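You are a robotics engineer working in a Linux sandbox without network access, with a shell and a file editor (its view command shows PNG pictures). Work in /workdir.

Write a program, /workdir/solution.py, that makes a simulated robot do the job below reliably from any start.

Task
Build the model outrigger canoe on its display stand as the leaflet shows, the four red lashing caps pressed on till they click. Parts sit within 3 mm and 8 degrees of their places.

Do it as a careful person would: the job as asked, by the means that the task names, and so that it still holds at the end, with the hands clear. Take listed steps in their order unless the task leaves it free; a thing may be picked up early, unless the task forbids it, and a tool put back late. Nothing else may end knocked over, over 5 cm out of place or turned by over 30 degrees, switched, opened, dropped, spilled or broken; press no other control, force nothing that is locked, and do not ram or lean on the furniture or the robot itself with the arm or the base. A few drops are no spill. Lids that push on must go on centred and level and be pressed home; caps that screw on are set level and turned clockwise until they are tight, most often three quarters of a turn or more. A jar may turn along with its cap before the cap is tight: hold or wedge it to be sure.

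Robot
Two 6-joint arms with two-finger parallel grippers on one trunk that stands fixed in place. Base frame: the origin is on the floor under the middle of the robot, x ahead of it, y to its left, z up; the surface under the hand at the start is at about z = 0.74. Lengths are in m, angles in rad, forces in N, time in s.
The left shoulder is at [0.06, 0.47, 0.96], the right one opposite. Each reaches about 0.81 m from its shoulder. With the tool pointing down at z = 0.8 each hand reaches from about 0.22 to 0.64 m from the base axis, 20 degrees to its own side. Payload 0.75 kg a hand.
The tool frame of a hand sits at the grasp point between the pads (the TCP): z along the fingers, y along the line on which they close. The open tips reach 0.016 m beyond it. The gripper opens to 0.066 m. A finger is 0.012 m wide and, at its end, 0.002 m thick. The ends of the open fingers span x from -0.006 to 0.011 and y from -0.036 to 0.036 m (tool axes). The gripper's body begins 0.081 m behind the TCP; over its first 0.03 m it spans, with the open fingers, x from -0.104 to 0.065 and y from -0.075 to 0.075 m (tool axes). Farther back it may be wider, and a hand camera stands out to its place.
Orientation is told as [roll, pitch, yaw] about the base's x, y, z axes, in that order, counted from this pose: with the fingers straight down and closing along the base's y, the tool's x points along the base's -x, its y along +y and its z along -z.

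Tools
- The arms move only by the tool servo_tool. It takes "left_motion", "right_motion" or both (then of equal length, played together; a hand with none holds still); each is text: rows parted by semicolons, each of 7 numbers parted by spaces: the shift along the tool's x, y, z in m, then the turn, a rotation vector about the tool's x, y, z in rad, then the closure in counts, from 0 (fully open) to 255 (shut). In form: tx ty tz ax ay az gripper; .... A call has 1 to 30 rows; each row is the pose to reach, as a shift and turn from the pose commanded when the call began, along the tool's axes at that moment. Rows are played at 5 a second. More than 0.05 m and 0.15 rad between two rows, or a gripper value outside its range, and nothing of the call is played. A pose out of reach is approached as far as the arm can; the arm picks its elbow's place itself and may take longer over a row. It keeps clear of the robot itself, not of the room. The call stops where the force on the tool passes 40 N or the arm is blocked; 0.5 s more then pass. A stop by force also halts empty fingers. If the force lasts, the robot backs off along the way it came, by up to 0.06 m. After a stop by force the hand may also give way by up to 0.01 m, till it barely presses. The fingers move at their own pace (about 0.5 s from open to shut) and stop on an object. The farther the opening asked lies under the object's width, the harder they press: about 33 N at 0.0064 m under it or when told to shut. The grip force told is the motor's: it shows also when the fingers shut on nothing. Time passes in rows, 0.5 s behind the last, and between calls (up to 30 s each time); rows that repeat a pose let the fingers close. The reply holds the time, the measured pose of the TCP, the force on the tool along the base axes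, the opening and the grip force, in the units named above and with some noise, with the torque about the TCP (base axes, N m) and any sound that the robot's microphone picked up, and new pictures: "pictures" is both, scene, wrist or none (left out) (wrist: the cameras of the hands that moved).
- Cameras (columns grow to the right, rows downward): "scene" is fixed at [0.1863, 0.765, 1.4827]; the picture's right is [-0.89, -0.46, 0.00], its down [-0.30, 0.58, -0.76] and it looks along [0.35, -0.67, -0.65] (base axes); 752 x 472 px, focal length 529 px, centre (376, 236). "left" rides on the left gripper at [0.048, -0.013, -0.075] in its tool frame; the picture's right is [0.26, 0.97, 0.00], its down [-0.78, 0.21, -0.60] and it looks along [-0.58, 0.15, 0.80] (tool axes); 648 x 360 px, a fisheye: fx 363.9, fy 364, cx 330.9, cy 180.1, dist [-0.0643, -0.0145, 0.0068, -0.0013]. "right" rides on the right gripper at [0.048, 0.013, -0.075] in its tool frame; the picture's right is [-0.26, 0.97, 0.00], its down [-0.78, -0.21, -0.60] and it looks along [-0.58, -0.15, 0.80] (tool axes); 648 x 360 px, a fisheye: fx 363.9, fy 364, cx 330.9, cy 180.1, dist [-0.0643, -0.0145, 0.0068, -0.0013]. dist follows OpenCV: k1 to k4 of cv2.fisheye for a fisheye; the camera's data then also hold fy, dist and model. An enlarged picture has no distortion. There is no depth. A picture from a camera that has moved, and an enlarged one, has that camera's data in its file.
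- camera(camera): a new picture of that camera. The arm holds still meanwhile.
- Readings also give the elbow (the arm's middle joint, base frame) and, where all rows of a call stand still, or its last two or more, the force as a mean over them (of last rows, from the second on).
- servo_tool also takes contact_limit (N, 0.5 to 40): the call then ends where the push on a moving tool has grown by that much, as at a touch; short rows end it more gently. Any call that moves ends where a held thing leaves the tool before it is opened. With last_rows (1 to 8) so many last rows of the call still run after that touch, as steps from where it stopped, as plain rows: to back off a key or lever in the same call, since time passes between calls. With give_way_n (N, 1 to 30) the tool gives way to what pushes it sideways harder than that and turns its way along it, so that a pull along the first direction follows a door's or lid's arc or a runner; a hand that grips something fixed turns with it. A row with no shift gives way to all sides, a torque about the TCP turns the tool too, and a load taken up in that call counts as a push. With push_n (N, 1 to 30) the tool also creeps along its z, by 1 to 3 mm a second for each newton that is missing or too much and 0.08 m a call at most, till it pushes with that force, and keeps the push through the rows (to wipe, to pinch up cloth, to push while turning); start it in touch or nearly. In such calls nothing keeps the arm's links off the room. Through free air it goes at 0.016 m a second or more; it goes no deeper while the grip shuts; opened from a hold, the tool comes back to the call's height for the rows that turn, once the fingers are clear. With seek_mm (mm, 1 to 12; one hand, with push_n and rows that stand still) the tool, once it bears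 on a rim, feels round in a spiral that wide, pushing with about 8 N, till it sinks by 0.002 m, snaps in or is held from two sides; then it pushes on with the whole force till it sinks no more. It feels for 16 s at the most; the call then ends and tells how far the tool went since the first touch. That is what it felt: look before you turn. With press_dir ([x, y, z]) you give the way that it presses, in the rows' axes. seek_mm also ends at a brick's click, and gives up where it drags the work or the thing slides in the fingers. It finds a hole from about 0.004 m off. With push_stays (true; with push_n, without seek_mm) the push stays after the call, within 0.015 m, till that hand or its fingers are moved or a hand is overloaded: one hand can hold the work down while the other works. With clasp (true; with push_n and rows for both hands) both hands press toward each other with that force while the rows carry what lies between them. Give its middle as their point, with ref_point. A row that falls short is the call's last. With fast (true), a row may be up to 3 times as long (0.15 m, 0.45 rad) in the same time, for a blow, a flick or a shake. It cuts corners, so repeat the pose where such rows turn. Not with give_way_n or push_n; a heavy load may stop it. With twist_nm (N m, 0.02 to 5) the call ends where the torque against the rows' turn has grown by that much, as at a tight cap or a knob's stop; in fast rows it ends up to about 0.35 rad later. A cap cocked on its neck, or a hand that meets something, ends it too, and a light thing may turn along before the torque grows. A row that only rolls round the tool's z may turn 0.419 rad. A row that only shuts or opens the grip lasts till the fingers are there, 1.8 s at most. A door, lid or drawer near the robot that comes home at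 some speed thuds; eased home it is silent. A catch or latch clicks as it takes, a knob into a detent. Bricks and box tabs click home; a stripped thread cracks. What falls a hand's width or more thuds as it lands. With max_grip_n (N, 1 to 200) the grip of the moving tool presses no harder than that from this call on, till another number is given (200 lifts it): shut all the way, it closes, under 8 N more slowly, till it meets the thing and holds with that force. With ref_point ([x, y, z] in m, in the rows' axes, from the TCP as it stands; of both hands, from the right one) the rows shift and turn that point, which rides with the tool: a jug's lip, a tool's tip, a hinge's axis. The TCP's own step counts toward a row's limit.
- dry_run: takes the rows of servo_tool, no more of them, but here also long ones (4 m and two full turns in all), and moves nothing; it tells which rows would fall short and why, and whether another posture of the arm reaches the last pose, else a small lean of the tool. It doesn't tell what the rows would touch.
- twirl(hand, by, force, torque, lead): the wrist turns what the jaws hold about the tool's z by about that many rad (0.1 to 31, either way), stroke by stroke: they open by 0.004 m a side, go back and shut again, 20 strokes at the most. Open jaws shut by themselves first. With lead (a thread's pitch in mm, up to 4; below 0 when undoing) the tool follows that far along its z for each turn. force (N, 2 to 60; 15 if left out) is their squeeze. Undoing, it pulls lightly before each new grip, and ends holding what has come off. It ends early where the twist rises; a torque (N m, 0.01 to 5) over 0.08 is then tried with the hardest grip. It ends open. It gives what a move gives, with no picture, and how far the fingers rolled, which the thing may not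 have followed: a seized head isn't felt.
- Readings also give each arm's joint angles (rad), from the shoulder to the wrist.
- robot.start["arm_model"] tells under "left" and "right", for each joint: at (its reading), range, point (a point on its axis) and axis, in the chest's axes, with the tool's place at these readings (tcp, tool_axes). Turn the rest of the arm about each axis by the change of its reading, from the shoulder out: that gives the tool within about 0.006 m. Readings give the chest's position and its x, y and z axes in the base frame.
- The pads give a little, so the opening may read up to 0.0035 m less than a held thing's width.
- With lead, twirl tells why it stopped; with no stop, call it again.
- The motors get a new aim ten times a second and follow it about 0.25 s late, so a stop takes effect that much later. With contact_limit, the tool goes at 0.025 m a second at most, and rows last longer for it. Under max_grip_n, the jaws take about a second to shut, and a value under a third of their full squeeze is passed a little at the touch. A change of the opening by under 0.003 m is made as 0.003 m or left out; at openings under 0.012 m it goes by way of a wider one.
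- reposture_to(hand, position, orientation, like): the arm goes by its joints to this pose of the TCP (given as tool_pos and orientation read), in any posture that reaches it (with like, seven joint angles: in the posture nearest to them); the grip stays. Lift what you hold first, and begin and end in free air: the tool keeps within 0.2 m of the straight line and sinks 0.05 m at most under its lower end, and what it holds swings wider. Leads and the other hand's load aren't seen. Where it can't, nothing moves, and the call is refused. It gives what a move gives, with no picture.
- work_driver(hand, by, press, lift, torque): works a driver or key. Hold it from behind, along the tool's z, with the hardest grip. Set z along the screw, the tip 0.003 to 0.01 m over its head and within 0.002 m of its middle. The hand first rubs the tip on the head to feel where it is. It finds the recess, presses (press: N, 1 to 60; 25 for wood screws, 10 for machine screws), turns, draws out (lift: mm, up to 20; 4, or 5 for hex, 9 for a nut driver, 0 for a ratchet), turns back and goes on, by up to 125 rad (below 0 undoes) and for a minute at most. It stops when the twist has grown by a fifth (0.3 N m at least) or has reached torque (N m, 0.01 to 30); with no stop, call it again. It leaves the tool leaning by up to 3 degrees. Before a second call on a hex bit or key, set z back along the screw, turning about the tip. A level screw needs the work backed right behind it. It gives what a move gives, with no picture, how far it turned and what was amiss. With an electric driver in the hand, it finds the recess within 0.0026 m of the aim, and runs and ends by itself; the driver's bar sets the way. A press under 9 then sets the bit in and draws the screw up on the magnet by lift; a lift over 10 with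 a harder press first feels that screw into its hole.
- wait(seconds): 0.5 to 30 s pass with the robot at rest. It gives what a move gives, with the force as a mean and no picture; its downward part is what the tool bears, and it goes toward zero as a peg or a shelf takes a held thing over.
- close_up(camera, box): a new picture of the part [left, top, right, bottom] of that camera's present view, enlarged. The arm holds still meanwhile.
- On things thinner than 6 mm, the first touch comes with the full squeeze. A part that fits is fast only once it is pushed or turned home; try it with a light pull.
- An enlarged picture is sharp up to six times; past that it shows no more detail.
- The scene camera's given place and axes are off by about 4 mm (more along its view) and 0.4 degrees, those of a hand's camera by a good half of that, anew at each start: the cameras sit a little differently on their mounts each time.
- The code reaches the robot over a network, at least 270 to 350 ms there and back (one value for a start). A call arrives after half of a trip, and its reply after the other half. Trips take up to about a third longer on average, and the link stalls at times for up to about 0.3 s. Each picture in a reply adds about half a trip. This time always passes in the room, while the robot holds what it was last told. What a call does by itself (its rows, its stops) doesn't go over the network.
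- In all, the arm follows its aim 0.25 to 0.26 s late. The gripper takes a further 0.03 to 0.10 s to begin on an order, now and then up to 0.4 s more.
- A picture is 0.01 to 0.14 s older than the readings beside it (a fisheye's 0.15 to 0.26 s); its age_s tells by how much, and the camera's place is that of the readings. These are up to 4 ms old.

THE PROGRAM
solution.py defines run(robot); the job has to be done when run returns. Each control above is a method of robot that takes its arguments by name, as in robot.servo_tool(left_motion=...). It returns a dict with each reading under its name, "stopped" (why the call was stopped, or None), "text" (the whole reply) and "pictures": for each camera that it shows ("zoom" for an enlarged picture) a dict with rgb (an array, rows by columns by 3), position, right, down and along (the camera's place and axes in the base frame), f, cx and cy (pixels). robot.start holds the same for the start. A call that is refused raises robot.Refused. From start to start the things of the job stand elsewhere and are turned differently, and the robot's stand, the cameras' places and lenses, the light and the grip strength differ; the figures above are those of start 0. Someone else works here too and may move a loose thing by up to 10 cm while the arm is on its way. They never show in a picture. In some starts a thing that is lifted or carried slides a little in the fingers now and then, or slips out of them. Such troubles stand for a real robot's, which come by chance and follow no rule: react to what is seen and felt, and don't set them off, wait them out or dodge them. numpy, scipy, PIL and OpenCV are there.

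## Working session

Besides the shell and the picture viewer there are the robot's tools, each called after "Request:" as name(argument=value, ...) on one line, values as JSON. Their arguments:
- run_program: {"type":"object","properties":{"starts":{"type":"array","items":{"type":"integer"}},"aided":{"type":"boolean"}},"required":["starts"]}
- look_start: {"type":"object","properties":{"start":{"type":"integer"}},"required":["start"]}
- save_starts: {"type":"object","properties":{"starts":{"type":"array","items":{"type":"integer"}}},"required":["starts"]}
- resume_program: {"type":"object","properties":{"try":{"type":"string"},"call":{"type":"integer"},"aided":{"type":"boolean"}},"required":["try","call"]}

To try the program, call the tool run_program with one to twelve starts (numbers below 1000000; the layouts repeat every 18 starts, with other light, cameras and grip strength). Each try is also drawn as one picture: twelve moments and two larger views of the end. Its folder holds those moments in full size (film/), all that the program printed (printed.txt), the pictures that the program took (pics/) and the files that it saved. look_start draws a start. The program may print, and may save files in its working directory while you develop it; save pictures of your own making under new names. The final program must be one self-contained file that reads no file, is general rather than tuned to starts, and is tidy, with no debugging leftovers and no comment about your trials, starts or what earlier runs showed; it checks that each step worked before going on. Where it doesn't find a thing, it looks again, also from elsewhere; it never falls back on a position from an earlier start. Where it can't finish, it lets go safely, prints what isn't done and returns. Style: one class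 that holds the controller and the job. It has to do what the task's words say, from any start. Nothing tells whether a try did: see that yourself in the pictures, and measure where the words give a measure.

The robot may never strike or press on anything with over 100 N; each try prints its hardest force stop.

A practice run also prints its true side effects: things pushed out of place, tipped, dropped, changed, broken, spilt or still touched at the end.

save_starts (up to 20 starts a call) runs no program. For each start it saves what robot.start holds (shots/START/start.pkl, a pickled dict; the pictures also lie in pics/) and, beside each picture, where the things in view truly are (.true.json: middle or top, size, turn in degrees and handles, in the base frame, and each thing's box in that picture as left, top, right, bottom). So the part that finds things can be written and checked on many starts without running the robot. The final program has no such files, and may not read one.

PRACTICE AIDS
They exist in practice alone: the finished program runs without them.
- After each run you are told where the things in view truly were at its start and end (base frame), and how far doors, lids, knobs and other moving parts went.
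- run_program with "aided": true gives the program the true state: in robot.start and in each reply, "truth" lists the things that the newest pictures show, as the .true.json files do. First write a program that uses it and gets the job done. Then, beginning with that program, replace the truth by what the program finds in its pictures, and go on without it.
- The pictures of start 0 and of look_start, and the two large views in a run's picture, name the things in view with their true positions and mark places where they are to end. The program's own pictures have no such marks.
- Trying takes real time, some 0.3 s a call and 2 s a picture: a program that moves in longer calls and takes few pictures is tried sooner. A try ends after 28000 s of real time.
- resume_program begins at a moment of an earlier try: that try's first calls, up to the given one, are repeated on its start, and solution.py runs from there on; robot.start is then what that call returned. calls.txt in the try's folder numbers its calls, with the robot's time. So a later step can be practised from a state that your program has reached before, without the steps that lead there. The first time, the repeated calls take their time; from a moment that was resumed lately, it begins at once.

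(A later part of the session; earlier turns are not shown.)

```bash
cd /workdir; cat src/fit.py
```

```text
from seek import *

SUBSETS = [list(joints) for count in range(6) for joints in itertools.combinations((0, 2, 3, 4, 5), count)]
# While the shoulder goes down, the elbow is aimed a little the same way, so that their friction does not add up to a force stop.
ELBOW_ALONG = np.eye(6)[2] * 0.5e-3
# A push of this many newtons or more is given as a short shove, since the robot stops it if it lasts.
FIRM = 26
PUSHES = (6, 9, 12, 15, 18, 21, 24, 28, 32, 37, 42, 48)


class Fit(Seek):
    # -------------------------------------------------------------- fitting a part

    def rel(self, step):
        d = untwist(inverse(self.goal(step)) @ self.pose(step.thing))
        return np.r_[d[:3] * 1e3, np.degrees(d[3:])].round(1)

    def misses(self, step):
        """How far each of a part's joints is from being home."""
        return apply(inverse(self.goal(step)) @ self.pose(step.thing), step.points) - step.points

    def height(self, step):
        return self.misses(step)[:, 2].max()

    def above(self, step, height):
        """The tool's pose that has the held part this high over its place."""
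        return self.goal(step) @ frame(p=Z * height) @ inverse(step.thing.T)

    def watch(self, step, hand, across=()):
        """Brings the other hand's camera to see the joints from another side; gives the way it then looks."""
        other, T = OTHER[hand], self.above(step, 0)
        skin = step.thing.form.skin[cKDTree(step.points).query(step.thing.form.skin)[0] < 0.014]
        points = np.concatenate([*[apply(shifted(self.goal(step), Z * (step.depth + z)), step.points) for z in (0, 0.003, 0.006, 0.01)],
                                 apply(self.pose(step.thing), thinned(skin, 8 * len(step.points)))])
        busy = np.concatenate([self.arm_cloud(hand, self.solve(hand, shifted(T, Z * z)), 0.03, self.load(hand)) for z in (0, 0.05)])
        own = unit(points.mean(0) - (T @ self.arms[hand].camera.T)[:3, 3])
        self.peer(other, points, (0.2, 0.36), busy=busy, across=[own, *across], without=[step.thing])
        return unit(points.mean(0) - self.pose(self.arms[other].camera)[:3, 3])

    def unseen(self, step, hand):
        return self.arms[hand].load is step.thing and self.blind(step, hand, step.thing.T, self.opening(hand))

    def inspect(self, step, hand):
        """Fits a part and those that hold it to both hands' pictures; gives the scores, a row for each picture."""
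        things = [step.thing, *{id(host): host.thing for host in step.hosts}.values()]
        fingers = self.fingers(self.arms[hand]) if self.arms[hand].load else []
        points = np.concatenate([apply(self.pose(step.thing), step.points), apply(shifted(self.goal(step), Z * step.depth), step.points)])
        scores = np.full((2, len(things)), np.nan)
        for row, side, first in zip(scores, (hand, OTHER[hand]), (int(self.unseen(step, hand)), 0)):
            row[first:] = self.look(self.arms[side].camera, things[first:] + fingers, points, 0.035)[:len(things) - first]
        self.note("  insp", *scores.round(2), "rel", self.rel(step))
        return scores

    def make_sure(self, step, hand, thorough=False):
        """Inspects a part, after a search in pictures of the whole of it if that is asked for or the inspection leaves a doubt."""
        if not thorough:
            scores = self.inspect(step, hand)
            if not (scores[:, 0] < FAIR).any():
                return scores
        whole = self.regain(step.thing, [self.arms[side].camera for side in (hand, OTHER[hand])])
        if thorough or whole.any():
            scores = self.inspect(step, hand)
        scores[:, 0] = np.where(whole > GOOD, whole, scores[:, 0])
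        return scores

    def stir(self, step, shift, turn):
        """Allows for the stand and the parts that hold this one having been nudged."""
        self.loosen(self.the("stand"), [0.7 * shift, 0.7 * shift, 0], [0, 0, 0.7 * turn])
        for host in step.hosts:
            self.loosen(host.thing, np.array([0.7, 0.7, 0.3]) * shift, np.array([0.3, 0.3, 0.7]) * turn)

    def hover_turn(self, step, hand):
        """Chooses which way round a symmetric part goes in."""
        thing, points, width = step.thing, self.cloud(), self.arms[hand].grasp.width
        turns = KINDS[thing.kind].turns
        tools = self.goal(step) @ turns @ inverse(thing.T)
        costs = self.awkwardness(hand, tools, width, step.depth + 0.02) + [min(9, self.tightness(hand, T, width, points)) for T in tools]
        if costs.min() >= 9 and self.clearance(hand, self.solve(hand, tools[costs.argmin()]), points, width + 4 * MM) < 0 or np.isinf(costs.min()):
            self.set_aside(hand)
            raise Setback("the %s can't go in as it is held" % thing.kind)
        self.rename(thing, inverse(turns[costs.argmin()]))

    def present(self, step, hand, views):
        """Brings the held part over its place, and has the other hand's camera see it there from so many sides."""
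        rays, good = [], 0
        for _ in range(3 + views):
            if not good:
                self.hover_turn(step, hand)
                self.carry(hand, shifted(self.goal(step), Z * (step.depth + 0.02)))
                self.loosen_grip(hand)
                self.stir(step, 0.4, 0.002)
            rays = [*[0.6 * ray for ray in rays], self.watch(step, hand, rays)]
            scores = self.make_sure(step, hand, not good and step.thing.form.radius > LONG)
            if (scores[:, 1:] < POOR).all():
                self.stir(step, 5, 0.03)
                scores = self.make_sure(step, hand)
            if (scores[:, 1:] < POOR).all():
                self.lose(self.the("stand"), "the stand is not where it was")
            good = good + 1 if scores[1, 0] > FAIR and not (scores < POOR).any() and angle(self.tool(hand), self.above(step, 0)) < 0.15 else 0
            if good == views:
                return
        if not (scores[:, 0] > FAIR).any():
            self.set_aside(hand)
            raise Setback("the %s can't be made out in the hand" % step.kind)

    def to_go(self, hand, T, point):
        """The twist (at a point of the tool, base axes) that takes the tool to T, and its change per joint."""
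        W = self.tool(hand)
        miss = np.r_[apply(T, point) - apply(W, point), untwist(T @ inverse(W))[3:]]
        return miss, adjoint(shifted(W, -apply(W, point))) @ jacobian(hand, self.joints(hand))

    def trim(self, hand, T, point, tilt, spin):
        """Turns as few joints as will do, till a dip by the shoulder alone would take a point of the tool to where it is at T."""
        weights = 1 / np.array([0.5 * MM, 0.5 * MM, 1, tilt, tilt, spin])
        for _ in range(7):
            miss, J = self.to_go(hand, T, point)
            dip = J[:, 1] / J[2, 1]
            miss, J = (miss - dip * miss[2]) * weights, (J - np.outer(dip, J[2])) * weights[:, None]
            ways = np.zeros((len(SUBSETS), 6))
            for way, joints in zip(ways[1:], SUBSETS[1:]):
                way[joints] = np.linalg.lstsq(J[:, joints], miss, rcond=None)[0]
            costs = ((miss - ways @ J.T) ** 2).sum(1) + 0.35 * (ways != 0) @ ((J * JITTER) ** 2).sum(0) + ((ways / 0.06) ** 2).sum(1)
            if norm(miss) < 1.1 or costs.argmin() == 0:
                break
            self.inch(hand, ways[costs.argmin()])
            if self.to_go(hand, T, point)[0][2] > -1.7 * MM:
                self.slide(hand, shifted(T, Z * 0.0055), 0.05)
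        self.note("  trimmed", _, miss.round(1), round(self.to_go(hand, T, point)[0][2] * -1e3, 1))

    def dip(self, hand, T, point):
        arm, q, (miss, J) = self.arms[hand], self.joints(hand), self.to_go(hand, T, point)
        way = np.eye(6)[1] * miss[2] / J[2, 1]
        self.send(hand, [tool_at(hand, q + way - self.lag(arm, q, np.sign(way) + ELBOW_ALONG))])

    def wiggle(self, step, hand, height, radius):
        T, centre = self.above(step, height), apply(self.pose(step.thing), step.points.mean(0))
        sway = 8 * radius * (len(step.points) > 1)
        path = [frame(rotation(Z * sway * math.sin(2.3 * a)), centre + radius * np.array([math.cos(a), math.sin(a), 0])) @ shifted(T, -centre)
                for a in np.arange(9) * np.pi / 4]
        self.play(hand, [self.solve(hand, W) for W in (*path, T)], 0.05, learn=False)

    def sunk_to(self, step, hand):
        """How high the held part is over its place; beyond the cradles it can tip the boat instead of going in, which only pictures show."""
        memory = self.remember()
        if step.hosts[0].kind == "hull" and abs(step.T[0, 3]) > 0.1:
            hull = step.hosts[0]
            cradle = self.pose(hull.thing) @ frame(p=hull.points[int(step.T[0, 3] > 0)])
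            self.loosen(hull.thing, 0.3, [0.004, 0.025, 0.004], cradle)
            self.loosen(step.thing, 0.3, [0.003, 0.008, 0.003], self.pads(hand))
            self.inspect(step, hand)
        height = self.height(step)
        self.restore(memory)
        return height

    def draw_out(self, step, hand):
        """Lifts the held part out of its joints; if it takes along what holds it, it is put back and let go."""
        start, joints = self.tool(hand), apply(self.goal(step), step.points)
        for lift in np.arange(6 * MM, step.depth + 5 * MM - self.height(step), 6 * MM)[:4 * (step.hosts[0].kind != "stand")]:
            self.slide(hand, shifted(start, Z * lift), 0.04, learn=False)
            memory = self.remember()
            for host, joint in zip(step.hosts, joints):
                self.loosen(host.thing, np.array([0.2, 0.2, 0.6]) * lift / MM, np.array([4, 4, 1]) * lift, frame(p=joint))
            self.inspect(step, hand)
            risen = (apply(self.goal(step), step.points) - joints)[:, 2].max()
            self.restore(memory)
            self.note("  drawn", round(lift * 1e3), round(risen * 1e3, 1))
            if risen > max(3 * MM, 0.4 * lift):
                self.slide(hand, start, 0.03, learn=False)
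                self.release(hand, self.the("stand"))
                raise Setback("the %s is fast in its joints" % step.kind)
        self.slide(hand, shifted(self.tool(hand), Z * max(step.depth + 0.014 - self.height(step), 0)), 0.04, learn=False)

    def lower(self, step, hand, radii):
        """Lowers the held part into its joints, circling with these radii where it sticks on their rims; tells whether it got home."""
        aim = min(step.depth, self.height(step)) - 3.5 * MM
        self.dip(hand, self.above(step, aim), apply(step.thing.T, step.points.mean(0)))
        while True:
            height = self.sunk_to(step, hand)
            self.note("  down", round(aim * 1e3, 1), self.rel(step), round(height * 1e3, 1))
            if height < 1.1 * MM:
                return True
            if height - aim > 2.8 * MM:
                for radius in radii if height > step.depth - 3 * MM else (1, 1.8, 2.6):
                    self.wiggle(step, hand, height - 3 * MM, radius * MM)
                    aim = self.sunk_to(step, hand)
                    self.note("  wiggle", radius, self.rel(step), round(aim * 1e3, 1))
                    if aim < max(height - 1.7 * MM, 1.1 * MM):
                        break
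                else:
                    return height < 2 * MM
                if aim < 1.1 * MM:
                    return True
            if aim < -2.4 * MM:
                return height < 2 * MM
            aim = max(aim - 4 * MM, -2.5 * MM)
            self.slide(hand, self.above(step, aim), 0.03, learn=False)

    def insert(self, step, hand, attempt):
        """Aims the held part at its joints and lowers it; tells whether it is home."""
        grasp, heard, wary = self.arms[hand].grasp, self.clicks, attempt < 2
        for height in (0.009, 0.0045):
            self.slide(hand, self.above(step, step.depth + height), 0.05)
        scores = self.make_sure(step, hand)
        if (scores[:, 0] < POOR).all() or wary and (scores[1] < POOR).any():
            return False
        spin = 0.5 * MM / max(norm(step.points[0] - step.points[-1]) / 2, 0.02)
        self.trim(hand, self.above(step, step.depth - 0.5 * MM), apply(step.thing.T, step.points.mean(0)), 0.015, spin)
        home = self.lower(step, hand, () if wary and norm(grasp.point - step.points.mean(0)) > 0.035 else (1, 1.8, 2.6)[:attempt + 1])
        self.loosen_grip(hand)
        self.stir(step, 0.4, 0.002)
        scores = self.make_sure(step, hand)
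        if wary and self.doubtful(step, scores) and self.height(step) < step.depth - 3 * MM and self.clicks == heard:
            self.watch(step, hand, [0.6 * unit(self.middle(step.thing) - self.pose(self.arms[OTHER[hand]].camera)[:3, 3])])
            self.loosen_grip(hand)
            scores = self.make_sure(step, hand, True)
        if 1.6 * MM < self.height(step) < step.depth - 3 * MM:
            home = self.lower(step, hand, ())
        elif self.height(step) > 1.6 * MM:
            home = False
        step.clicked = self.clicks > heard
        return step.clicked or not (wary and self.doubtful(step, scores)) and (home or self.sunk_to(step, hand) < 0.27 * step.depth)

    def doubtful(self, step, scores):
        return (scores[1, 1:] < POOR).all() or norm(self.misses(step)[:, :2], axis=1).max() > 3.2 * MM

    def fit(self, step, hand):
        """Fits the held part; as long as it doesn't go in, it is lifted and looked at afresh."""
        arm = self.arms[hand]
        for _ in range(3):
            self.present(step, hand, 1 + (step.attempts > 0 or self.unseen(step, hand)))
            step.attempts += 1
            if self.insert(step, hand, step.attempts - 1):
                return
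            self.draw_out(step, hand)
            self.stir(step, 1, 0.004)
            self.covariance[arm.wobble_at, arm.wobble_at] += np.diag(WOBBLE) ** 2
        step.failures.append((hand, inverse(step.thing.T)))
        raise Setback("the %s did not go in" % step.kind)

    def in_place(self, step):
        """Tells whether a part sits home; one that is down in its joints can't truly be beside them."""
        goal, W, misses = self.goal(step), self.pose(step.thing), self.misses(step)
        turns = KINDS[step.kind].turns
        turned = min(angle(goal @ turn, W) for turn in turns) if len(turns) <= 2 else math.acos(min(1, goal[:3, 2] @ W[:3, 2]))
        return step.clicked or misses[:, 2].max() < 2.4 * MM and norm(misses, axis=1).max() < 4 * MM and turned < 0.125

    def shows(self, step, hand):
        """Tells whether both hands' pictures show a part that has been left on the stand."""
        joint = frame(p=apply(self.pose(step.thing), step.points.mean(0)))
        self.loosen(step.thing, [0.7, 0.7, 1.5], 0.035 if len(step.points) == 1 else 0.015, joint)
        self.stir(step, 0.4, 0.002)
        return (self.make_sure(step, hand, step.thing.form.radius > LONG and len(step.points) == 1)[:, 0] > FAIR).any()

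    def reconsider(self, step):
        """Takes a close look with both hands at a part that has been left in its place, from other sides if need be."""
        points, seen = np.array([self.middle(step.thing), *apply(self.pose(step.thing), step.points)]), []
        for _ in range(3):
            rays = []
            for hand in sorted(HANDS, key=lambda hand: norm(SHOULDER[hand] - points[0])):
                self.peer(hand, points, np.add((0.18, 0.34), step.thing.form.radius / 2), across=rays, unlike=seen, without=[step.thing])
                rays.append(unit(points[0] - self.pose(self.arms[hand].camera)[:3, 3]))
            if self.shows(step, hand):
                return
            seen = [0.6 * ray for ray in rays]
        self.lose(step.thing, "the %s has left its place" % step.kind, fallen=True)

    def face(self, thing, views):
        """Finds which way the tiki looks, from up to so many sides."""
        yaws, scores, rays = np.radians(np.arange(0, 360, 3)), 0, []
        drawn = ~thing.form.edges[:, 3].any(1)
        marks = Record(**{**vars(thing.form), "edges": thing.form.edges[drawn], "sharp": thing.form.sharp[drawn]})
        for i in range(views):
            middle = self.middle(thing)
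            hand = HANDS[int(middle[1] < 0) ^ (i % 2 and abs(middle[1]) < 0.2)]
            self.retire(OTHER[hand])
            if not self.peer(hand, middle + np.outer([-0.01, 0.015], Z), (0.13, 0.26), across=[0.8 * Z], unlike=rays, without=[thing]):
                continue
            camera = self.arms[hand].camera
            rays.append(unit((middle - self.pose(camera)[:3, 3]) * [1, 1, 0]))
            view = self.photograph(camera, apply(self.pose(thing), thing.form.corners))
            self.match(view, [thing])
            T, covers = inverse(self.pose(camera)) @ self.pose(thing), [cover[1:] for cover in self.covers(view) if cover[0] is not thing]
            lines = [outline(view, marks, T @ placed(yaw=yaw), covers, 400) for yaw in yaws]
            gain = view.f * MM / T[2, 3]
            scores = scores + np.array([(closeness(view, line.pixels, line.normals, 1.5 + 0.4 * gain) - 0.35).sum() * 4 / gain for line in lines])
            self.note("  face", hand, rays[-1], round(scores.max()), scores.argmax() * 3, round(np.roll(scores, -scores.argmax())[8:-8].max()))
            if scores.max() > 20 + max(0, np.roll(scores, -scores.argmax())[8:-8].max()):
                self.rename(thing, placed(yaw=yaws[scores.argmax()]))
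                self.loosen(thing, 0.2, [0.003, 0.003, 0.04])
                self.match(view, [thing])
                return True
        return False

    def pressing_poses(self, caps):
        """A pose for each hand on its cap, such that the two keep clear of each other."""
        tops = {hand: apply(self.pose(cap), Z * 0.016) for hand, cap in caps.items()}
        points, pairs = self.cloud(), []
        for cost, T in itertools.islice(self.poke_poses("left", tops["left"], points), 25):
            busy = np.concatenate([self.arm_cloud("left", self.solve("left", shifted(T, Z * z)), 0.03) for z in (-0.01, 0.03)])
            for more, W in itertools.islice(self.poke_poses("right", tops["right"], points), 25):
                if self.clearance("right", self.solve("right", W), busy, 0.02) > 0.025:
                    pairs.append((cost + more, {"left": T, "right": W}))
                    break
            if len(pairs) > 5:
                break
        if not pairs:
            raise Setback("no room to press the caps")
        return min(pairs, key=lambda pair: pair[0])[1]

    def lean_on(self, hand, q, force, aside=0):
        """Pushes down, and with the force aside, near the posture q, by aiming each joint beyond it as its share of the push demands."""
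        arm, shoulder = self.arms[hand], np.eye(6)[1]
        q = np.where(shoulder, np.maximum(self.joints(hand), q), q)
        push = (aside - force * Z) @ self.frames(hand, q)[-1][:3, :3]
        aim = q + jacobian(hand, q + arm.offset).T @ np.r_[push, np.cross(TIP, push)] / STIFFNESS - self.lag(arm, q, shoulder + ELBOW_ALONG)
        self.send(hand, [between(self.aim(hand), tool_at(hand, aim), share) for share in ((0.5, 1, 1) if force < FIRM else (1, 1, 1))])

    def press(self, steps, clicks):
        """Presses the two caps on the hull or on the float till so many clicks have been heard in all.

        While one hand presses, the other bears on its cap just enough to keep the boat from tipping.
        """
        steps = dict(zip(HANDS, sorted(steps, key=lambda step: -self.middle(step.thing)[1])))
        poses = self.pressing_poses({hand: step.thing for hand, step in steps.items()})
        self.make_room("left", [poses["left"], shifted(poses["left"], Z * 0.03)])
        for hand, step in steps.items():
            arm, T = self.arms[hand], inverse(self.pose(step.thing)) @ poses[hand]
            self.travel(hand, shifted(poses[hand], Z * 0.025), 0)
            for height in (0.01, 0.005):
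                self.stir(step, 0.5, 0.002)
                self.look(arm.camera, [step.thing, step.hosts[0].thing, *self.fingers(arm)], self.middle(step.thing), 0.04)
                poses[hand] = self.pose(step.thing) @ T
                self.slide(hand, shifted(poses[hand], Z * height), 0.05)
        for hand in HANDS:
            self.trim(hand, poses[hand], TIP, 0.04, 0.1)
        for hand in HANDS:
            self.dip(hand, poses[hand], TIP)
        touch, heights = {hand: self.joints(hand) for hand in HANDS}, {hand: [self.tool(hand)[2, 3]] for hand in HANDS}

        def bear(hand, force, stiffness=0):
            """A cap that is drawn aside tilts and doesn't click, so the hand pushes back by so many N for each mm that it has drifted."""
            heard, drift = self.clicks, self.to_go(hand, poses[hand], TIP)[0][:3] * [1, 1, 0]
            with contextlib.suppress(Setback):
                self.lean_on(hand, touch[hand], force, drift * min(stiffness / MM, 0.3 * abs(force) / (norm(drift) + 1e-9)))
            for side in HANDS:
                heights[side] = [*heights[side][-2:], self.tool(side)[2, 3]]
            for _ in range(heard, self.clicks):
                steps[min(HANDS, key=lambda side: (steps[side].clicked, heights[side][-1] - heights[side][0]))].clicked = True
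            miss = self.to_go(hand, poses[hand], TIP)[0][:3]
            self.note("  press", hand, force, (miss * -1e3).round(1), self.reading[hand + "_contact_force"])
            if norm([*miss[:2], max(miss[2], 0)]) > 7 * MM:
                raise Setback("the %s hand slid off its cap" % hand)

        try:
            for again, hand in itertools.product((False, True), HANDS):
                for i, force in enumerate(PUSHES):
                    if self.clicks >= clicks or steps[hand].clicked and not again:
                        break
                    if i % 3 == 0 or force > FIRM:
                        bear(OTHER[hand], 3 + 0.3 * min(force, 36))
                    bear(hand, force, (0.6, 1.5)[i % 2])
                    if force > FIRM or steps[hand].clicked and not again:
                        bear(hand, 7)
        finally:
            for force, hand in itertools.product((3, -3), HANDS):
                self.lean_on(hand, touch[hand], force)
            for hand in HANDS:
                self.slide(hand, shifted(poses[hand], Z * 0.03))
        if self.clicks < clicks:
            raise Setback("a cap has not clicked")
```

```bash
cd /workdir; cat src/hands.py
```

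```text
from core import *

REST = np.array([0.24, 0.42, 1.07])
# Parts of a larger radius don't fit into a close picture of their joints.
LONG = 0.035


class Hands(Core):
    def note(self, *words):
        pass

    # -------------------------------------------------------------- looking

    def look(self, camera, things, points=None, margin=0.012):
        """Photographs the points, or else the things, and fits the things to the picture."""
        if points is None:
            points = np.concatenate([apply(self.pose(thing), thing.form.corners) for thing in things])
        return self.match(self.photograph(camera, points, margin), things)

    def viewpoint(self, hand, points, distances, busy=(), across=(), unlike=(), without=()):
        """A pose from which the hand's camera sees the points, apart from the busy points and not along the ways across."""
        arm, centre, now = self.arms[hand], np.mean(points, 0), self.joints(hand)
        ahead, options = apply(arm.camera.T, unit(np.array([0, -0.25, 1]))) - arm.camera.T[:3, 3], []
        for yaw, pitch, roll, distance in self.random.uniform([-2.4, -1.0, -0.6, distances[0]], [2.4, 0.9, 0.6, distances[1]], (500, 4)):
            R = rotation(Z * (yaw - 0.5 * SIDE[hand])) @ rotation(Y * pitch) @ rotation(X * roll) @ DOWN
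            eye = centre - R @ ahead * distance
            options.append((frame(R, eye - R @ arm.camera.T[:3, 3]), eye))
        here = self.pose(arm.camera)
        if unit(apply(inverse(here), centre)) @ unit([0, -0.2, 1]) > 0.9 and distances[0] * 0.8 < norm(here[:3, 3] - centre) < distances[1] * 1.1:
            options.append((self.tool(hand), here[:3, 3]))
        rated = []
        for T, eye in options:
            q, ray = self.solve(hand, T), unit(centre - eye)
            if leeway(q) > 0.1 and q[2] > STRETCHED + 0.05 and T[0, 3] > 0.16 and ray[2] < -0.25:
                cost = norm(centre - eye) / distances[1] + 0.1 * norm(q - now) + sum(2 * (ray @ way) ** 2 for way in across) + sum(3 * max(0, ray @ way + 0.2) ** 2 for way in unlike)
                rated.append((cost + max(0, 0.3 - leeway(q)), T, q, eye))
        bodies = [(form, W) for thing, form, W, _ in self.bodies(arm.camera)
                  if not any(thing is t for t in without) and not (thing == "finger" and norm(W[:3, 3] - self.tool(hand)[:3, 3]) < 0.04)]
        solid, best = self.obstacles(hand), (np.inf, None)
        for cost, T, q, eye in sorted(rated, key=lambda option: option[0]):
            if cost >= best[0]:
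                break
            if self.clearance(hand, q, solid, self.opening(hand), self.load(hand)) > 0.025 and (
                    not len(busy) or self.clearance(hand, q, busy, WIDEST) > 0.028):
                shown = unhidden(points - eye, np.arange(len(points)), [(form, shifted(W, -eye), -1 * MM) for form, W in bodies])
                best = min(best, (cost + 3 * (1 - len(shown) / len(points)), T), key=lambda option: option[0])
        return best[1]

    def travel(self, hand, T, opening=None, insist=True):
        """Goes to T around all that is in the way, setting the fingers to the opening meanwhile; the other hand may have to yield."""
        goal = self.solve(hand, T)
        if leeway(goal) < -0.04:
            raise Setback("out of the %s hand's reach" % hand)
        try:
            path = self.route(hand, goal, max(opening or 0, self.opening(hand)), not insist)
        except Setback:
            if not insist:
                raise
            self.retire(OTHER[hand], False)
            return self.travel(hand, T, opening, False)
        if opening is not None:
            self.arms[hand].closure = int(np.interp(opening, *CLOSURES))
        self.play(hand, path, 0.25)

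    def peer(self, hand, points, distances, opening=WIDEST, **demands):
        """Takes the hand to a viewpoint, if there is one."""
        T = self.viewpoint(hand, points, distances, **demands)
        if T is not None:
            self.travel(hand, T, None if self.arms[hand].load else opening)
        return T is not None

    def retire(self, hand, insist=True):
        """Takes the hand out of the way, turned so that what it holds has room."""
        load, points = self.load(hand), self.cloud()
        poses = [frame(rotation(Z * yaw) @ DOWN, REST * [1, SIDE[hand], 1]) for yaw in (0, np.pi / 2, -np.pi / 2)]
        T = max(poses, key=lambda T: min(0.025, self.clearance(hand, self.solve(hand, T), points, WIDEST, load))) if load else poses[0]
        if norm((self.tool(hand) - T)[:3, 3]) > 0.04:
            self.travel(hand, T, None if load else WIDEST, insist)

    # -------------------------------------------------------------- choosing grasps

    def goal(self, step):
        """Where a step's part belongs, given where the parts that hold it are."""
        frames = [self.pose(host.thing) @ inverse(host.T) @ step.T for host in step.hosts]
        points = np.array([apply(W, point) for W, point in zip(frames, step.points)])
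        R = frames[0][:3, :3]
        if len(points) == 2:
            R = swing(R @ unit(step.points[1] - step.points[0]), unit(points[1] - points[0])) @ R
        return frame(R, points.mean(0) - R @ step.points.mean(0))

    def awkwardness(self, hand, T, width, lift=0.04):
        """A cost for the hand to stand at each T, go up by lift and back off, minding only its joints and the table."""
        q = self.solve(hand, T)
        room = leeway(q)
        free = (room > 0.03) & (tip_height(T, spread_for(width)) > TABLE) & (headroom(T, BODY[hand].corners) > 7 * MM)
        near = T[free]
        free[free] = np.minimum(*[leeway(self.solve(hand, shifted(near, way))) for way in (Z * lift, near[..., :3, 2] * -0.045)]) > 0
        lean = np.arccos(np.clip(-T[..., 2, 2], -1, 1))
        return np.where(free, 3 * np.maximum(0, 0.3 - room) + 4 * np.maximum(0, STRETCHED + 0.1 - q[..., 2]) + 0.5 * lean**2, np.inf)

    def tightness(self, hand, T, width, points):
        """A cost for how near the points the hand comes at T and on its way in."""
        gap = self.clearance(hand, self.solve(hand, T), points, spread_for(width), furniture=False)
        if gap < 2.5 * MM or self.clearance(hand, self.solve(hand, T @ frame(p=Z * -0.045)), points, spread_for(width), furniture=False) < 4 * MM:
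            return np.inf
        return max(0, 1 - gap / (8 * MM))

    def stances(self, name, W, hand, points, lift=0.04, askew=0):
        """For each grasp of a part at W, the least cost, and the turn of the part that has it."""
        spec = KINDS[name]
        points = points[norm(points - apply(W, spec.form.centre), axis=1) < spec.form.radius + 0.33]
        tools, widths = skewed(W @ spec.tools, spec.widths, askew)
        tools = raised(tools, widths)
        rough = self.awkwardness(hand, tools, widths, lift) + np.where(widths > WIDEST - 6 * MM, np.inf, 0)
        costs, turns = np.full(len(tools), np.inf), np.zeros(len(tools), int)
        for i, width in enumerate(widths[:, 0]):
            for j in np.argsort(rough[i]):
                if rough[i, j] >= costs[i] - 0.1:
                    break
                costs[i], turns[i] = min((costs[i], turns[i]), (rough[i, j] + self.tightness(hand, tools[i, j], width, points), j))
        return costs, turns

    def free_hands(self, thing=None):
        return [hand for hand, arm in self.arms.items() if arm.load is None or arm.load is thing]

    def access(self, thing, without=()):
        """The cost of taking up a part, and how far askew the fingers have to come for it."""
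        points = self.cloud([thing, *without])
        for askew in (0,) if thing.kind not in ("seat", "boom", "prow") or thing.parent else (0, 0.35, -0.35, 0.7, -0.7, 0.95, -0.95):
            cost = min([self.stances(thing.kind, self.pose(thing), hand, points, askew=askew)[0].min() for hand in self.free_hands(thing)], default=np.inf)
            if np.isfinite(cost):
                return cost + 3 * abs(askew), askew
        return np.inf, 0

    @staticmethod
    def leverage(step):
        """For each grasp, a cost for being beside the part's weight and far from its joints."""
        spec = KINDS[step.kind]
        return np.array([norm((g.point - spec.weight_at)[:2]) / 0.06 + norm(g.point - step.points.mean(0)) / 0.15 for g in spec.grasps])

    def blind(self, step, hand, T, width):
        """Tells whether the single joint of a long part that is held at T is hidden from that hand's own camera."""
        form, camera = KINDS[step.kind].form, self.arms[hand].camera
        if form.radius < LONG or len(step.points) > 1:
            return False
        back = inverse(camera.T)
        points = apply(back @ T, thinned((form.skin + 0.7 * MM * form.normals)[norm(form.skin - step.points[0], axis=1) < 0.012], 40))
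        covers = [(form, back @ T, -0.2 * MM), *[(finger, back @ frame(p=Y * side * width / 2), MM) for side, finger in FINGERS.items()]]
        pixels = self.pixels(camera, points)
        return len(unhidden(points, np.nonzero(((pixels > 0) & (pixels < camera.size)).all(1))[0], covers)) < 0.15 * len(points)

    def blindness(self, step, hand):
        """For each grasp, a cost for the part's being right before the lens of the hand's camera, or its joint out of sight."""
        spec = KINDS[step.kind]
        gaps = cKDTree(spec.form.skin).query([apply(grasp.T, self.arms[hand].camera.T[:3, 3]) for grasp in spec.grasps])[0]
        return 3 * np.clip(2 - gaps / 0.023, 0, 1) + [1.2 * self.blind(step, hand, inverse(grasp.T), grasp.width) for grasp in spec.grasps]

    def free_spots(self, thing, points, keep_out=np.zeros((0, 3))):
        """Poses in which the part could be put down on the table, with a cost for each."""
        spec, (near, far, right, left) = KINDS[thing.kind], self.table
        low = cKDTree(np.concatenate([points[::3], keep_out[::3]])[:, :2])
        upright = spec.rests[0][2, 2] > 0.999
        for count in (700, 4000):
            poses = np.array([placed(x, y, TABLE / MM, yaw) @ rest for rest in spec.rests[:2] + spec.rests[:1]
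                              for x, y, yaw in self.random.uniform([near / MM, right / MM, 0], [far / MM, left / MM, 7], (count, 3))])
            outline = thinned(spec.form.skin, 40) @ poses[:, :2, :3].transpose(0, 2, 1) + poses[:, None, :2, 3]
            room = np.minimum(low.query(outline, distance_upper_bound=0.06)[0].min(1), 0.06)
            free = ((outline > [near + 0.025, right]) & (outline < [far, left])).all((1, 2)) & (room > 0.018)
            if free.sum() > 40:
                break
        return poses[free], ((0.06 - room) / 0.04 + (poses[:, 2, 2] < 0.999) * 1.5 * upright)[free]

    def pair_gap(self, spec, hand, mine, theirs):
        """The gap between the two grippers when they hold one part, the grasps given by their flat indices."""
        key = (mine, theirs)[::SIDE[hand]]
        if key not in spec.gaps:
            (A, a), (B, b) = [(spec.tools.reshape(-1, 4, 4)[i], spread_for(spec.widths[i // len(spec.turns), 0])) for i in key]
            spec.gaps[key] = -1 if A[:3, 2] @ B[:3, 2] > 0.55 or norm(apply(A, PAD) - apply(B, PAD)) < 0.018 else min(
                gripper_gap("left", apply(inverse(A) @ B, gripper_points("right", b, 5)), a),
                gripper_gap("right", apply(inverse(B) @ A, gripper_points("left", a, 5)), b))
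        return spec.gaps[key]

    def plan(self, thing, finish, changes=2):
        """The cheapest way to end up holding a part, given the cost of finishing with each hand and grasp.

        Gives the cost and the first hold: hand, grasp, turn of the part, and the change of grasp that follows, if any.
        """
        spec, points, held = KINDS[thing.kind], self.cloud([thing]), getattr(thing.parent, "hand", None)
        count, askew, hands = len(spec.grasps), 0 if held else self.access(thing)[1], self.free_hands(thing)
        if held:
            start = {held: (np.where(np.arange(count) == self.nearest_grasp(thing)[0], 0, np.inf), np.zeros(count, int))}
        else:
            start = {hand: self.stances(thing.kind, self.pose(thing), hand, points, askew=askew) for hand in hands}
        values = {hand: finish[hand] if hand in hands else np.full(count, np.inf) for hand in HANDS}
        nexts, stops = {hand: [None] * count for hand in hands}, None
        for depth in range(changes + 1):
            cost, hand, i = min((cost, hand, i) for hand in start for i, cost in enumerate(start[hand][0] + values[hand]))
            if cost < 3 * (depth + 1) or depth == changes or all(np.isinf(costs).all() for costs in values.values()):
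                return cost, Record(hand=hand, grasp=spec.grasps[i], turn=spec.turns[start[hand][1][i]], change=nexts[hand][i], askew=askew)
            stops = stops or self.stops(thing, points)
            better = {hand: values[hand].copy() for hand in HANDS}
            for hand, change in itertools.product(hands, (self.relay, self.handover)):
                for i, cost, how in change(spec, hand, stops, values, points):
                    if cost < better[hand][i]:
                        better[hand][i], nexts[hand][i] = cost, how
            values = better

    def stops(self, thing, points):
        """Poses on the table and in the air in which a part could change its grasp, with each hand's cost of each grasp there."""
        spec = KINDS[thing.kind]
        spots, costs = self.free_spots(thing, points)
        near, far = np.sort([norm(spots[:, :2, 3] - SHOULDER[hand][:2], axis=1) for hand in HANDS], 0)
        some = np.argsort(costs + 6 * far + 30 * np.maximum(0, near - 0.58) + self.random.uniform(0, 1.5, len(costs)))[:40 if len(spec.turns) > 2 else 160]
        air = np.array([frame(R, centre - R @ spec.weight_at) for R, centre in zip(
            Rotation.random(250, self.random).as_matrix(), self.random.uniform([0.27, -0.07, 0.93], [0.4, 0.07, 1.04], (250, 3)))])
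        solid = cKDTree(points)
        air = air[[len(spec.turns) <= 2 and solid.query(apply(W, thinned(spec.form.skin, 40)))[0].min() > 0.05
                   and apply(W, spec.form.corners)[:, 2].min() > TABLE + 0.05 for W in air]]
        table = {hand: self.awkwardness(hand, raised(spots[some, None, None] @ spec.tools, spec.widths), spec.widths) for hand in HANDS}
        aloft = {hand: 0.3 * self.awkwardness(hand, air[:, None, None] @ spec.tools, spec.widths, 0) for hand in HANDS}
        return Record(spots=spots[some], spot_costs=costs[some], table=table, air=air, aloft=aloft)

    def relay(self, spec, hand, stops, values, points):
        """For each of the hand's grasps, the best place to put the part down and take it anew."""
        def checked(hand, costs, spot):
            """The least of the costs (by grasp and turn) at a spot that has room for the hand."""
            for flat in np.argsort(costs, axis=None)[:6]:
                i, j = divmod(flat, costs.shape[1])
                if np.isfinite(costs[i, j]):
                    width = spec.grasps[i].width
                    cost = costs[i, j] + self.tightness(hand, raised(stops.spots[spot] @ spec.tools[i, j], width), width, points[::2])
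< truncated lines 232-359 >
...rent.grasp.spins
            return self.pads(thing.parent.hand), np.array([6 - 4 * spins, 0.5, 6]), np.array([0.02, 0.4 - 0.2 * spins, 0.02 + 0.2 * spins])
        if thing.parent:
            return self.pose(thing), np.array([2, 2, 4]), np.array([0.05, 0.05, 0.1])
        return frame(p=self.middle(thing)), np.array([5, 5, 2]), np.array([0.04, 0.04, 0.15])

    def regain(self, thing, cameras):
        """Searches pictures of a whole thing for it near its last pose; gives their scores, or zeros if they don't show it."""
        W, (about, shift, turn) = self.pose(thing), self.slack(thing)
        views = [self.expose(self.photograph(camera, apply(W, thing.form.corners), 0.03), self.things) for camera in cameras]
        steps = self.random.normal(size=(1500, 6)) * np.r_[shift * MM, turn]
        poses = np.array([about @ twist(step) for step in steps]) @ inverse(about) @ W
        best = best_poses(views, thing.form, poses, 0.3 * shift + 0.6, 0.15 * turn + 0.01, apply(inverse(W), about[:3, 3]), 8, about[:3, :3])[0][0]
        before, results = self.remember(), []
        for T, handicap in ((W, 0), (best, 0.03)):
            thing.T = inverse(self.pose(thing.parent)) @ T
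            self.loosen(thing, 0.2 * shift + 0.4, 0.1 * turn + 0.01, about)
            scores = np.nan_to_num([self.match(view, [thing])[0] for view in views], nan=POOR)
            results.append((scores.mean() - handicap, scores, self.remember()))
            self.restore(before)
        _, scores, memory = max(results, key=lambda result: result[0])
        shown = scores.max() > (FAIR if scores.min() >= POOR else GOOD + 0.06)
        self.restore(memory if shown else before)
        self.note("  REGAIN", thing.kind, *[result[1].round(2) for result in results], (untwist(inverse(about) @ self.pose(thing) @ inverse(W) @ about) * 1e3).round(1))
        return scores * shown

    def open_and_leave(self, hand):
        arm = self.arms[hand]
        arm.load = None
        self.grip(hand, spread_for(arm.grasp.width))
        self.slide(hand, self.tool(hand) @ frame(p=-Z * 0.045), 0.1)

    def release(self, hand, parent):
        self.attach(self.arms[hand].load, parent)
        self.open_and_leave(hand)

    def carry(self, hand, W):
        """Takes the held part to the pose W."""
        T = W @ inverse(self.arms[hand].load.T)
        self.make_room(hand, [T, shifted(T, Z * 0.04), shifted(T, Z * -0.03)], self.load(hand))
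        self.travel(hand, T)

    def grounded(self, hand, T):
        """The tool's pose T, moved up or down till the held part or the fingertips just reach the table."""
        arm = self.arms[hand]
        lowest = (T @ arm.load.T)[..., 2, :] @ np.c_[arm.load.form.corners, np.ones(len(arm.load.form.corners))].T
        return shifted(T, (TABLE - np.minimum(lowest.min(-1), tip_height(T, spread_for(arm.grasp.width)) - 1.5 * MM))[..., None] * Z)

    def put_down(self, hand, W):
        thing = self.arms[hand].load
        self.carry(hand, shifted(W, Z * 0.025))
        self.loosen_grip(hand)
        self.sighted(self.arms[hand].camera, thing)
        T = self.grounded(hand, np.array([W @ inverse(thing.T), self.tool(hand)]))
        fits = np.isfinite(self.awkwardness(hand, T, self.arms[hand].grasp.width)) & [angle(*T) < 0.25, True]
        if not fits.any():
            raise Setback("the %s has turned in the fingers" % thing.kind)
        for height in (0.006, -0.001):
            self.slide(hand, shifted(T[fits.argmax()], Z * height), 0.04, learn=height > 0)
        self.release(hand, None)
        self.lay(thing, 2, 0.05)
        thing.fallen = True
        self.sighted(self.arms[hand].camera, thing)

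    def loosen_grip(self, hand):
        """Allows for the held part's having crept in the fingers, which keep it midway between them."""
        arm, pads = self.arms[hand], self.pads(hand)
        thing, spec, (i, j) = arm.load, KINDS[arm.load.kind], self.nearest_grasp(arm.load)
        self.loosen(thing, [1, 0.3, 1], [0.01, 0.035, 0.01 + 0.015 * arm.grasp.spins], pads)
        aside = apply(thing.T @ spec.turns[j], spec.grasps[i].point)[1]
        self.assume(thing, shifted(self.pose(thing), -aside * pads[:3, 1]), [999, 0.4, 999], 99, arm, pads)

    def set_aside(self, hand, keep_out=np.zeros((0, 3))):
        """Puts the held part down on a free spot of the table; if the hand can't lean as far as that takes, the part is left to tip over."""
        thing, points, width = self.arms[hand].load, self.cloud(), self.arms[hand].grasp.width
        spots, costs = self.free_spots(thing, points, keep_out)
        costs, level = costs + 3 * norm(spots[:, :2, 3] - [0.4, 0.25 * SIDE[hand]], axis=1), spots @ inverse(thing.T)
        upright = unit(np.cross(level[:, :3, 2], -Z)) * np.arccos(np.clip(-level[:, 2, 2:3], -1, 1))
        for share in (0, 0.15, 0.3, 0.6, 1):
            tools = level.copy()
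            tools[:, :3, :3] = Rotation.from_rotvec(share * upright).as_matrix() @ level[:, :3, :3]
            tools = self.grounded(hand, tools)
            totals = costs + self.awkwardness(hand, tools, width) + 150 * np.maximum(0, (tools - level)[:, 2, 3] - 5 * MM)
            for i in np.argsort(totals)[:60]:
                if np.isfinite(totals[i] + self.tightness(hand, tools[i], width, points)):
                    return self.put_down(hand, tools[i] @ thing.T)
        raise Setback("no place to put the %s down" % thing.kind)

    def ground(self, points, without=None):
        """The height of the table, the stand's board or a rack under these points."""
        height = TABLE + 0 * points[..., 0]
        for thing in self.things:
            if thing.kind in TOPS and thing.found and thing is not without:
                over = (np.abs(apply(inverse(self.pose(thing)), points)[..., :2]) < TOPS[thing.kind][:2]).all(-1)
                height = np.where(over, TABLE + TOPS[thing.kind][2], height)
        return height

    def resting(self, thing):
        """The pose at rest on the ground that is nearest to a thing's own."""
        spec, W = KINDS[thing.kind], self.pose(thing)
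        rest = max((rest @ turn for rest in spec.rests for turn in spec.turns), key=lambda rest: rest[2, :3] @ W[2, :3])
        yaw = heading(frame(swing(W[:3, :3] @ rest[2, :3], Z) @ W[:3, :3] @ rest[:3, :3].T))
        weight = apply(W, spec.weight_at)
        return frame(rotation(Z * yaw), [*weight[:2], self.ground(weight, thing)]) @ rest

    def lay(self, thing, shift, turn, about=None):
        """Takes it that a thing has come to rest on the table, near its present pose."""
        self.put(thing, None, self.resting(thing))
        self.loosen(thing, [shift, shift, 0.2], [0.002, 0.002, turn], about)

    def fetch(self, thing, finish, most=3):
        """Gets hold of a part, changing the grasp up to so many times; gives the hand."""
        for changes in np.minimum((3, 2, 2, 1, 1, 0), most):
            if not hasattr(thing.parent, "hand"):
                self.uncover(thing)
            cost, hold = self.plan(thing, finish, changes)
            self.note("plan %.2f" % cost, hold.hand, hold.grasp.point * 1e3, hold.grasp.T[:3, 2], hold.change and ("handover" if hold.change.taker else "relay"))
            if np.isinf(cost) and hasattr(thing.parent, "hand") and most:
                self.set_aside(thing.parent.hand)
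                continue
            if np.isinf(cost):
                break
            if hasattr(thing.parent, "hand"):
                self.rename(thing, KINDS[thing.kind].turns[self.nearest_grasp(thing)[1]])
            else:
                seated = thing.parent and self.height(thing.step) < thing.step.depth
                self.rename(thing, hold.turn)
                self.pick(thing, hold.hand, hold.grasp, hold.askew)
                if seated:
                    self.draw_out(thing.step, hold.hand)
                self.slide(hold.hand, shifted(self.tool(hold.hand), Z * (0.015 if seated else 0.035)))
            if not hold.change:
                return hold.hand
            if hold.change.taker:
                self.carry(hold.hand, hold.change.T)
                self.rename(thing, hold.change.turn)
                self.loosen_grip(hold.hand)
                self.pick(thing, OTHER[hold.hand], hold.change.taker)
                self.slide(hold.hand, self.tool(hold.hand) @ frame(p=-Z * 0.03), 0.1)
                self.retire(hold.hand)
            else:
                self.put_down(hold.hand, hold.change.T)
        raise Setback("no way to take the %s to its place" % thing.kind)

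    def poke_poses(self, hand, point, points):
        """Poses in which the shut fingertips rest on a point from above; the best first, each with its cost."""
        turns = self.random.uniform([-np.pi, -0.8, -0.5], [np.pi, 0.8, 0.5], (800, 3)) * np.c_[np.ones(800), self.random.random((800, 2)) ** 0.7]
        tools = np.array([frame(rotation(Z * yaw) @ rotation([roll, lean, 0]) @ DOWN, point) for yaw, lean, roll in turns])
        tools = np.array([T @ frame(p=np.array([-3.5 + np.clip(T[2, 0] * 15, -3, 3), 0, -16]) * MM) for T in tools])
        costs = self.awkwardness(hand, tools, 0)
        for i in np.argsort(costs)[:np.isfinite(costs).sum()]:
            if self.clearance(hand, self.solve(hand, shifted(tools[i], Z * 0.012)), points, 0) > 8 * MM:
                yield costs[i], tools[i]

    def scratch(self, hand, thing):
        """Joint waypoints in which an arm, its elbow still, draws the shut fingertips in from behind a part, or from as far out as it reaches."""
        skin, weight = (apply(self.pose(thing), points) for points in (thing.form.skin, KINDS[thing.kind].weight_at))
        out, path = unit((weight - SHOULDER[hand]) * [1, 1, 0]), []
        beyond = ((skin - weight) @ out)[np.abs((skin - weight) @ np.cross(Z, out)) < 0.008].max(initial=0) + 0.01
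        spots = np.r_[weight[:2], self.ground(weight) - 2 * MM] + np.outer(beyond - np.arange(0, 0.2, 0.004), out)
        for lean in np.linspace(0.85, 0.45, 6):
            R = rotation(Z * math.atan2(out[1], out[0])) @ rotation(Y * -lean) @ DOWN
            joints = self.solve(hand, np.array([frame(R, spot - R @ (TIP + X * 0.0055)) for spot in spots]))
            elbow = path[0][2] if path else max(joints[0, 2], JOINT_RANGE[0, 2] + 0.03)
            path.append(np.array([np.interp(elbow, joints[:, 2], column) for column in joints.T]))
        return path

    def rake(self, thing):
        """Draws a low part that can't be grasped where it lies toward a shoulder."""
        W, points, options = self.pose(thing), self.cloud([thing]), []
        skin = apply(W, thing.form.skin)
        above = Z * (np.ptp(skin[:, 2]) + 0.014)
        solid = cKDTree(points[np.abs(points[:, 2] - skin[:, 2].min() - 0.016) < 0.014, :2])
        for hand in self.free_hands():
            tools = [self.frames(hand, q)[-1] for q in self.scratch(hand, thing)]
            first, last = apply(tools[0], TIP), apply(tools[-1], TIP)
            way = (last - first) * [0.8, 0.8, 0]
            gaps = [solid.query((skin[::3] + share * way)[:, :2])[0].min() for share in np.linspace(0, 1, 6)]
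            clear = min(self.clearance(hand, self.solve(hand, shifted(T, Z * 0.014)), points, 0) for T in tools) > 6 * MM
            if clear and min(gaps) > min(gaps[0] - MM, 0.004) and ((skin - first) @ unit(way)).max() > 0.006 and above[2] < 0.05:
                options.append((((skin - first) @ unit(way)).mean(), hand, tools, way))
        if not options:
            raise Setback("no way to take the %s" % thing.kind)
        _, hand, tools, way = max(options, key=lambda option: option[0])
        self.note("rake", thing.kind, hand, way, tools[0][:3, 3], _)
        self.make_room(hand, [tools[0], tools[-1], shifted(tools[0], Z * 0.04)])
        self.travel(hand, shifted(tools[0], above), 0)
        self.sighted(self.arms[hand].camera, thing)
        path = self.scratch(hand, thing)
        self.play(hand, path[:1], 0.04, learn=False)
        self.play(hand, path[1:], 0.04, learn=False)
        self.slide(hand, shifted(self.tool(hand), above + Z * 0.02))
        thing.T = shifted(thing.T, way * 0.7)
        self.lose(thing, "the %s has been drawn nearer" % thing.kind, fallen=True)

    def uncover(self, thing):
        """Puts aside the loose parts that keep the hands from a thing."""
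        while np.isinf(self.access(thing)[0]):
            loose = sorted((other for other in self.loose() if other is not thing and not other.blocked),
                           key=lambda other: norm(self.middle(other) - self.middle(thing)) - other.form.radius)[:5]
            for count in (1, 2, 3):
                cost, group = min([(self.access(thing, group)[0] + sum(other.form.radius for other in group) / 0.06, group)
                                   for group in itertools.combinations(loose, count)], key=lambda option: option[0], default=(np.inf, ()))
                if np.isfinite(cost):
                    break
            else:
                if thing.parent:
                    raise Setback("no way to take the %s off" % thing.kind)
                self.rake(thing)
            thing.blocked, middle = True, self.middle(thing)
            try:
                self.park(min(group, key=lambda other: self.access(other)[0]), middle + circle(0, 0, 0, 70) * MM)
            finally:
                thing.blocked = False

    def loose(self):
        return [thing for thing in self.things if thing.found and thing.parent is None and KINDS[thing.kind].grasps and thing.kind != "stand"]

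    def parking(self, thing, keep_out):
        """For each hand and grasp, the cost of putting a part down on a free spot of the table."""
        spec = KINDS[thing.kind]
        spots, costs = self.free_spots(thing, self.cloud([thing]), keep_out)
        tools = raised(spots[np.argsort(costs)[:80], None, None] @ spec.tools, spec.widths)
        if len(tools) < 3:
            raise Setback("no place to put the %s down" % thing.kind)
        return {hand: np.sort(self.awkwardness(hand, tools, spec.widths).min(2), 0)[:3].mean(0) for hand in HANDS}

    def park(self, thing, keep_out):
        """Moves a part to a free spot of the table."""
        self.note("park", thing.kind)
        self.set_aside(self.fetch(thing, self.parking(thing, keep_out)), keep_out)

    @staticmethod
    def distrust(step, hand):
        """For each grasp, a cost for its being like one with which the part did not go in."""
        tools = KINDS[step.kind].tools
        return sum(3 * (norm(tools[..., :3, :] - T[:3], axis=(-2, -1)).min(1) < 0.6) for side, T in step.failures if side == hand)

    def finishing(self, step, thing):
        points = self.cloud([thing])
        return {hand: 1.5 * self.stances(step.kind, self.goal(step), hand, points, step.depth + 0.02)[0] + self.leverage(step)
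                + self.blindness(step, hand) + self.distrust(step, hand) for hand in HANDS}
```

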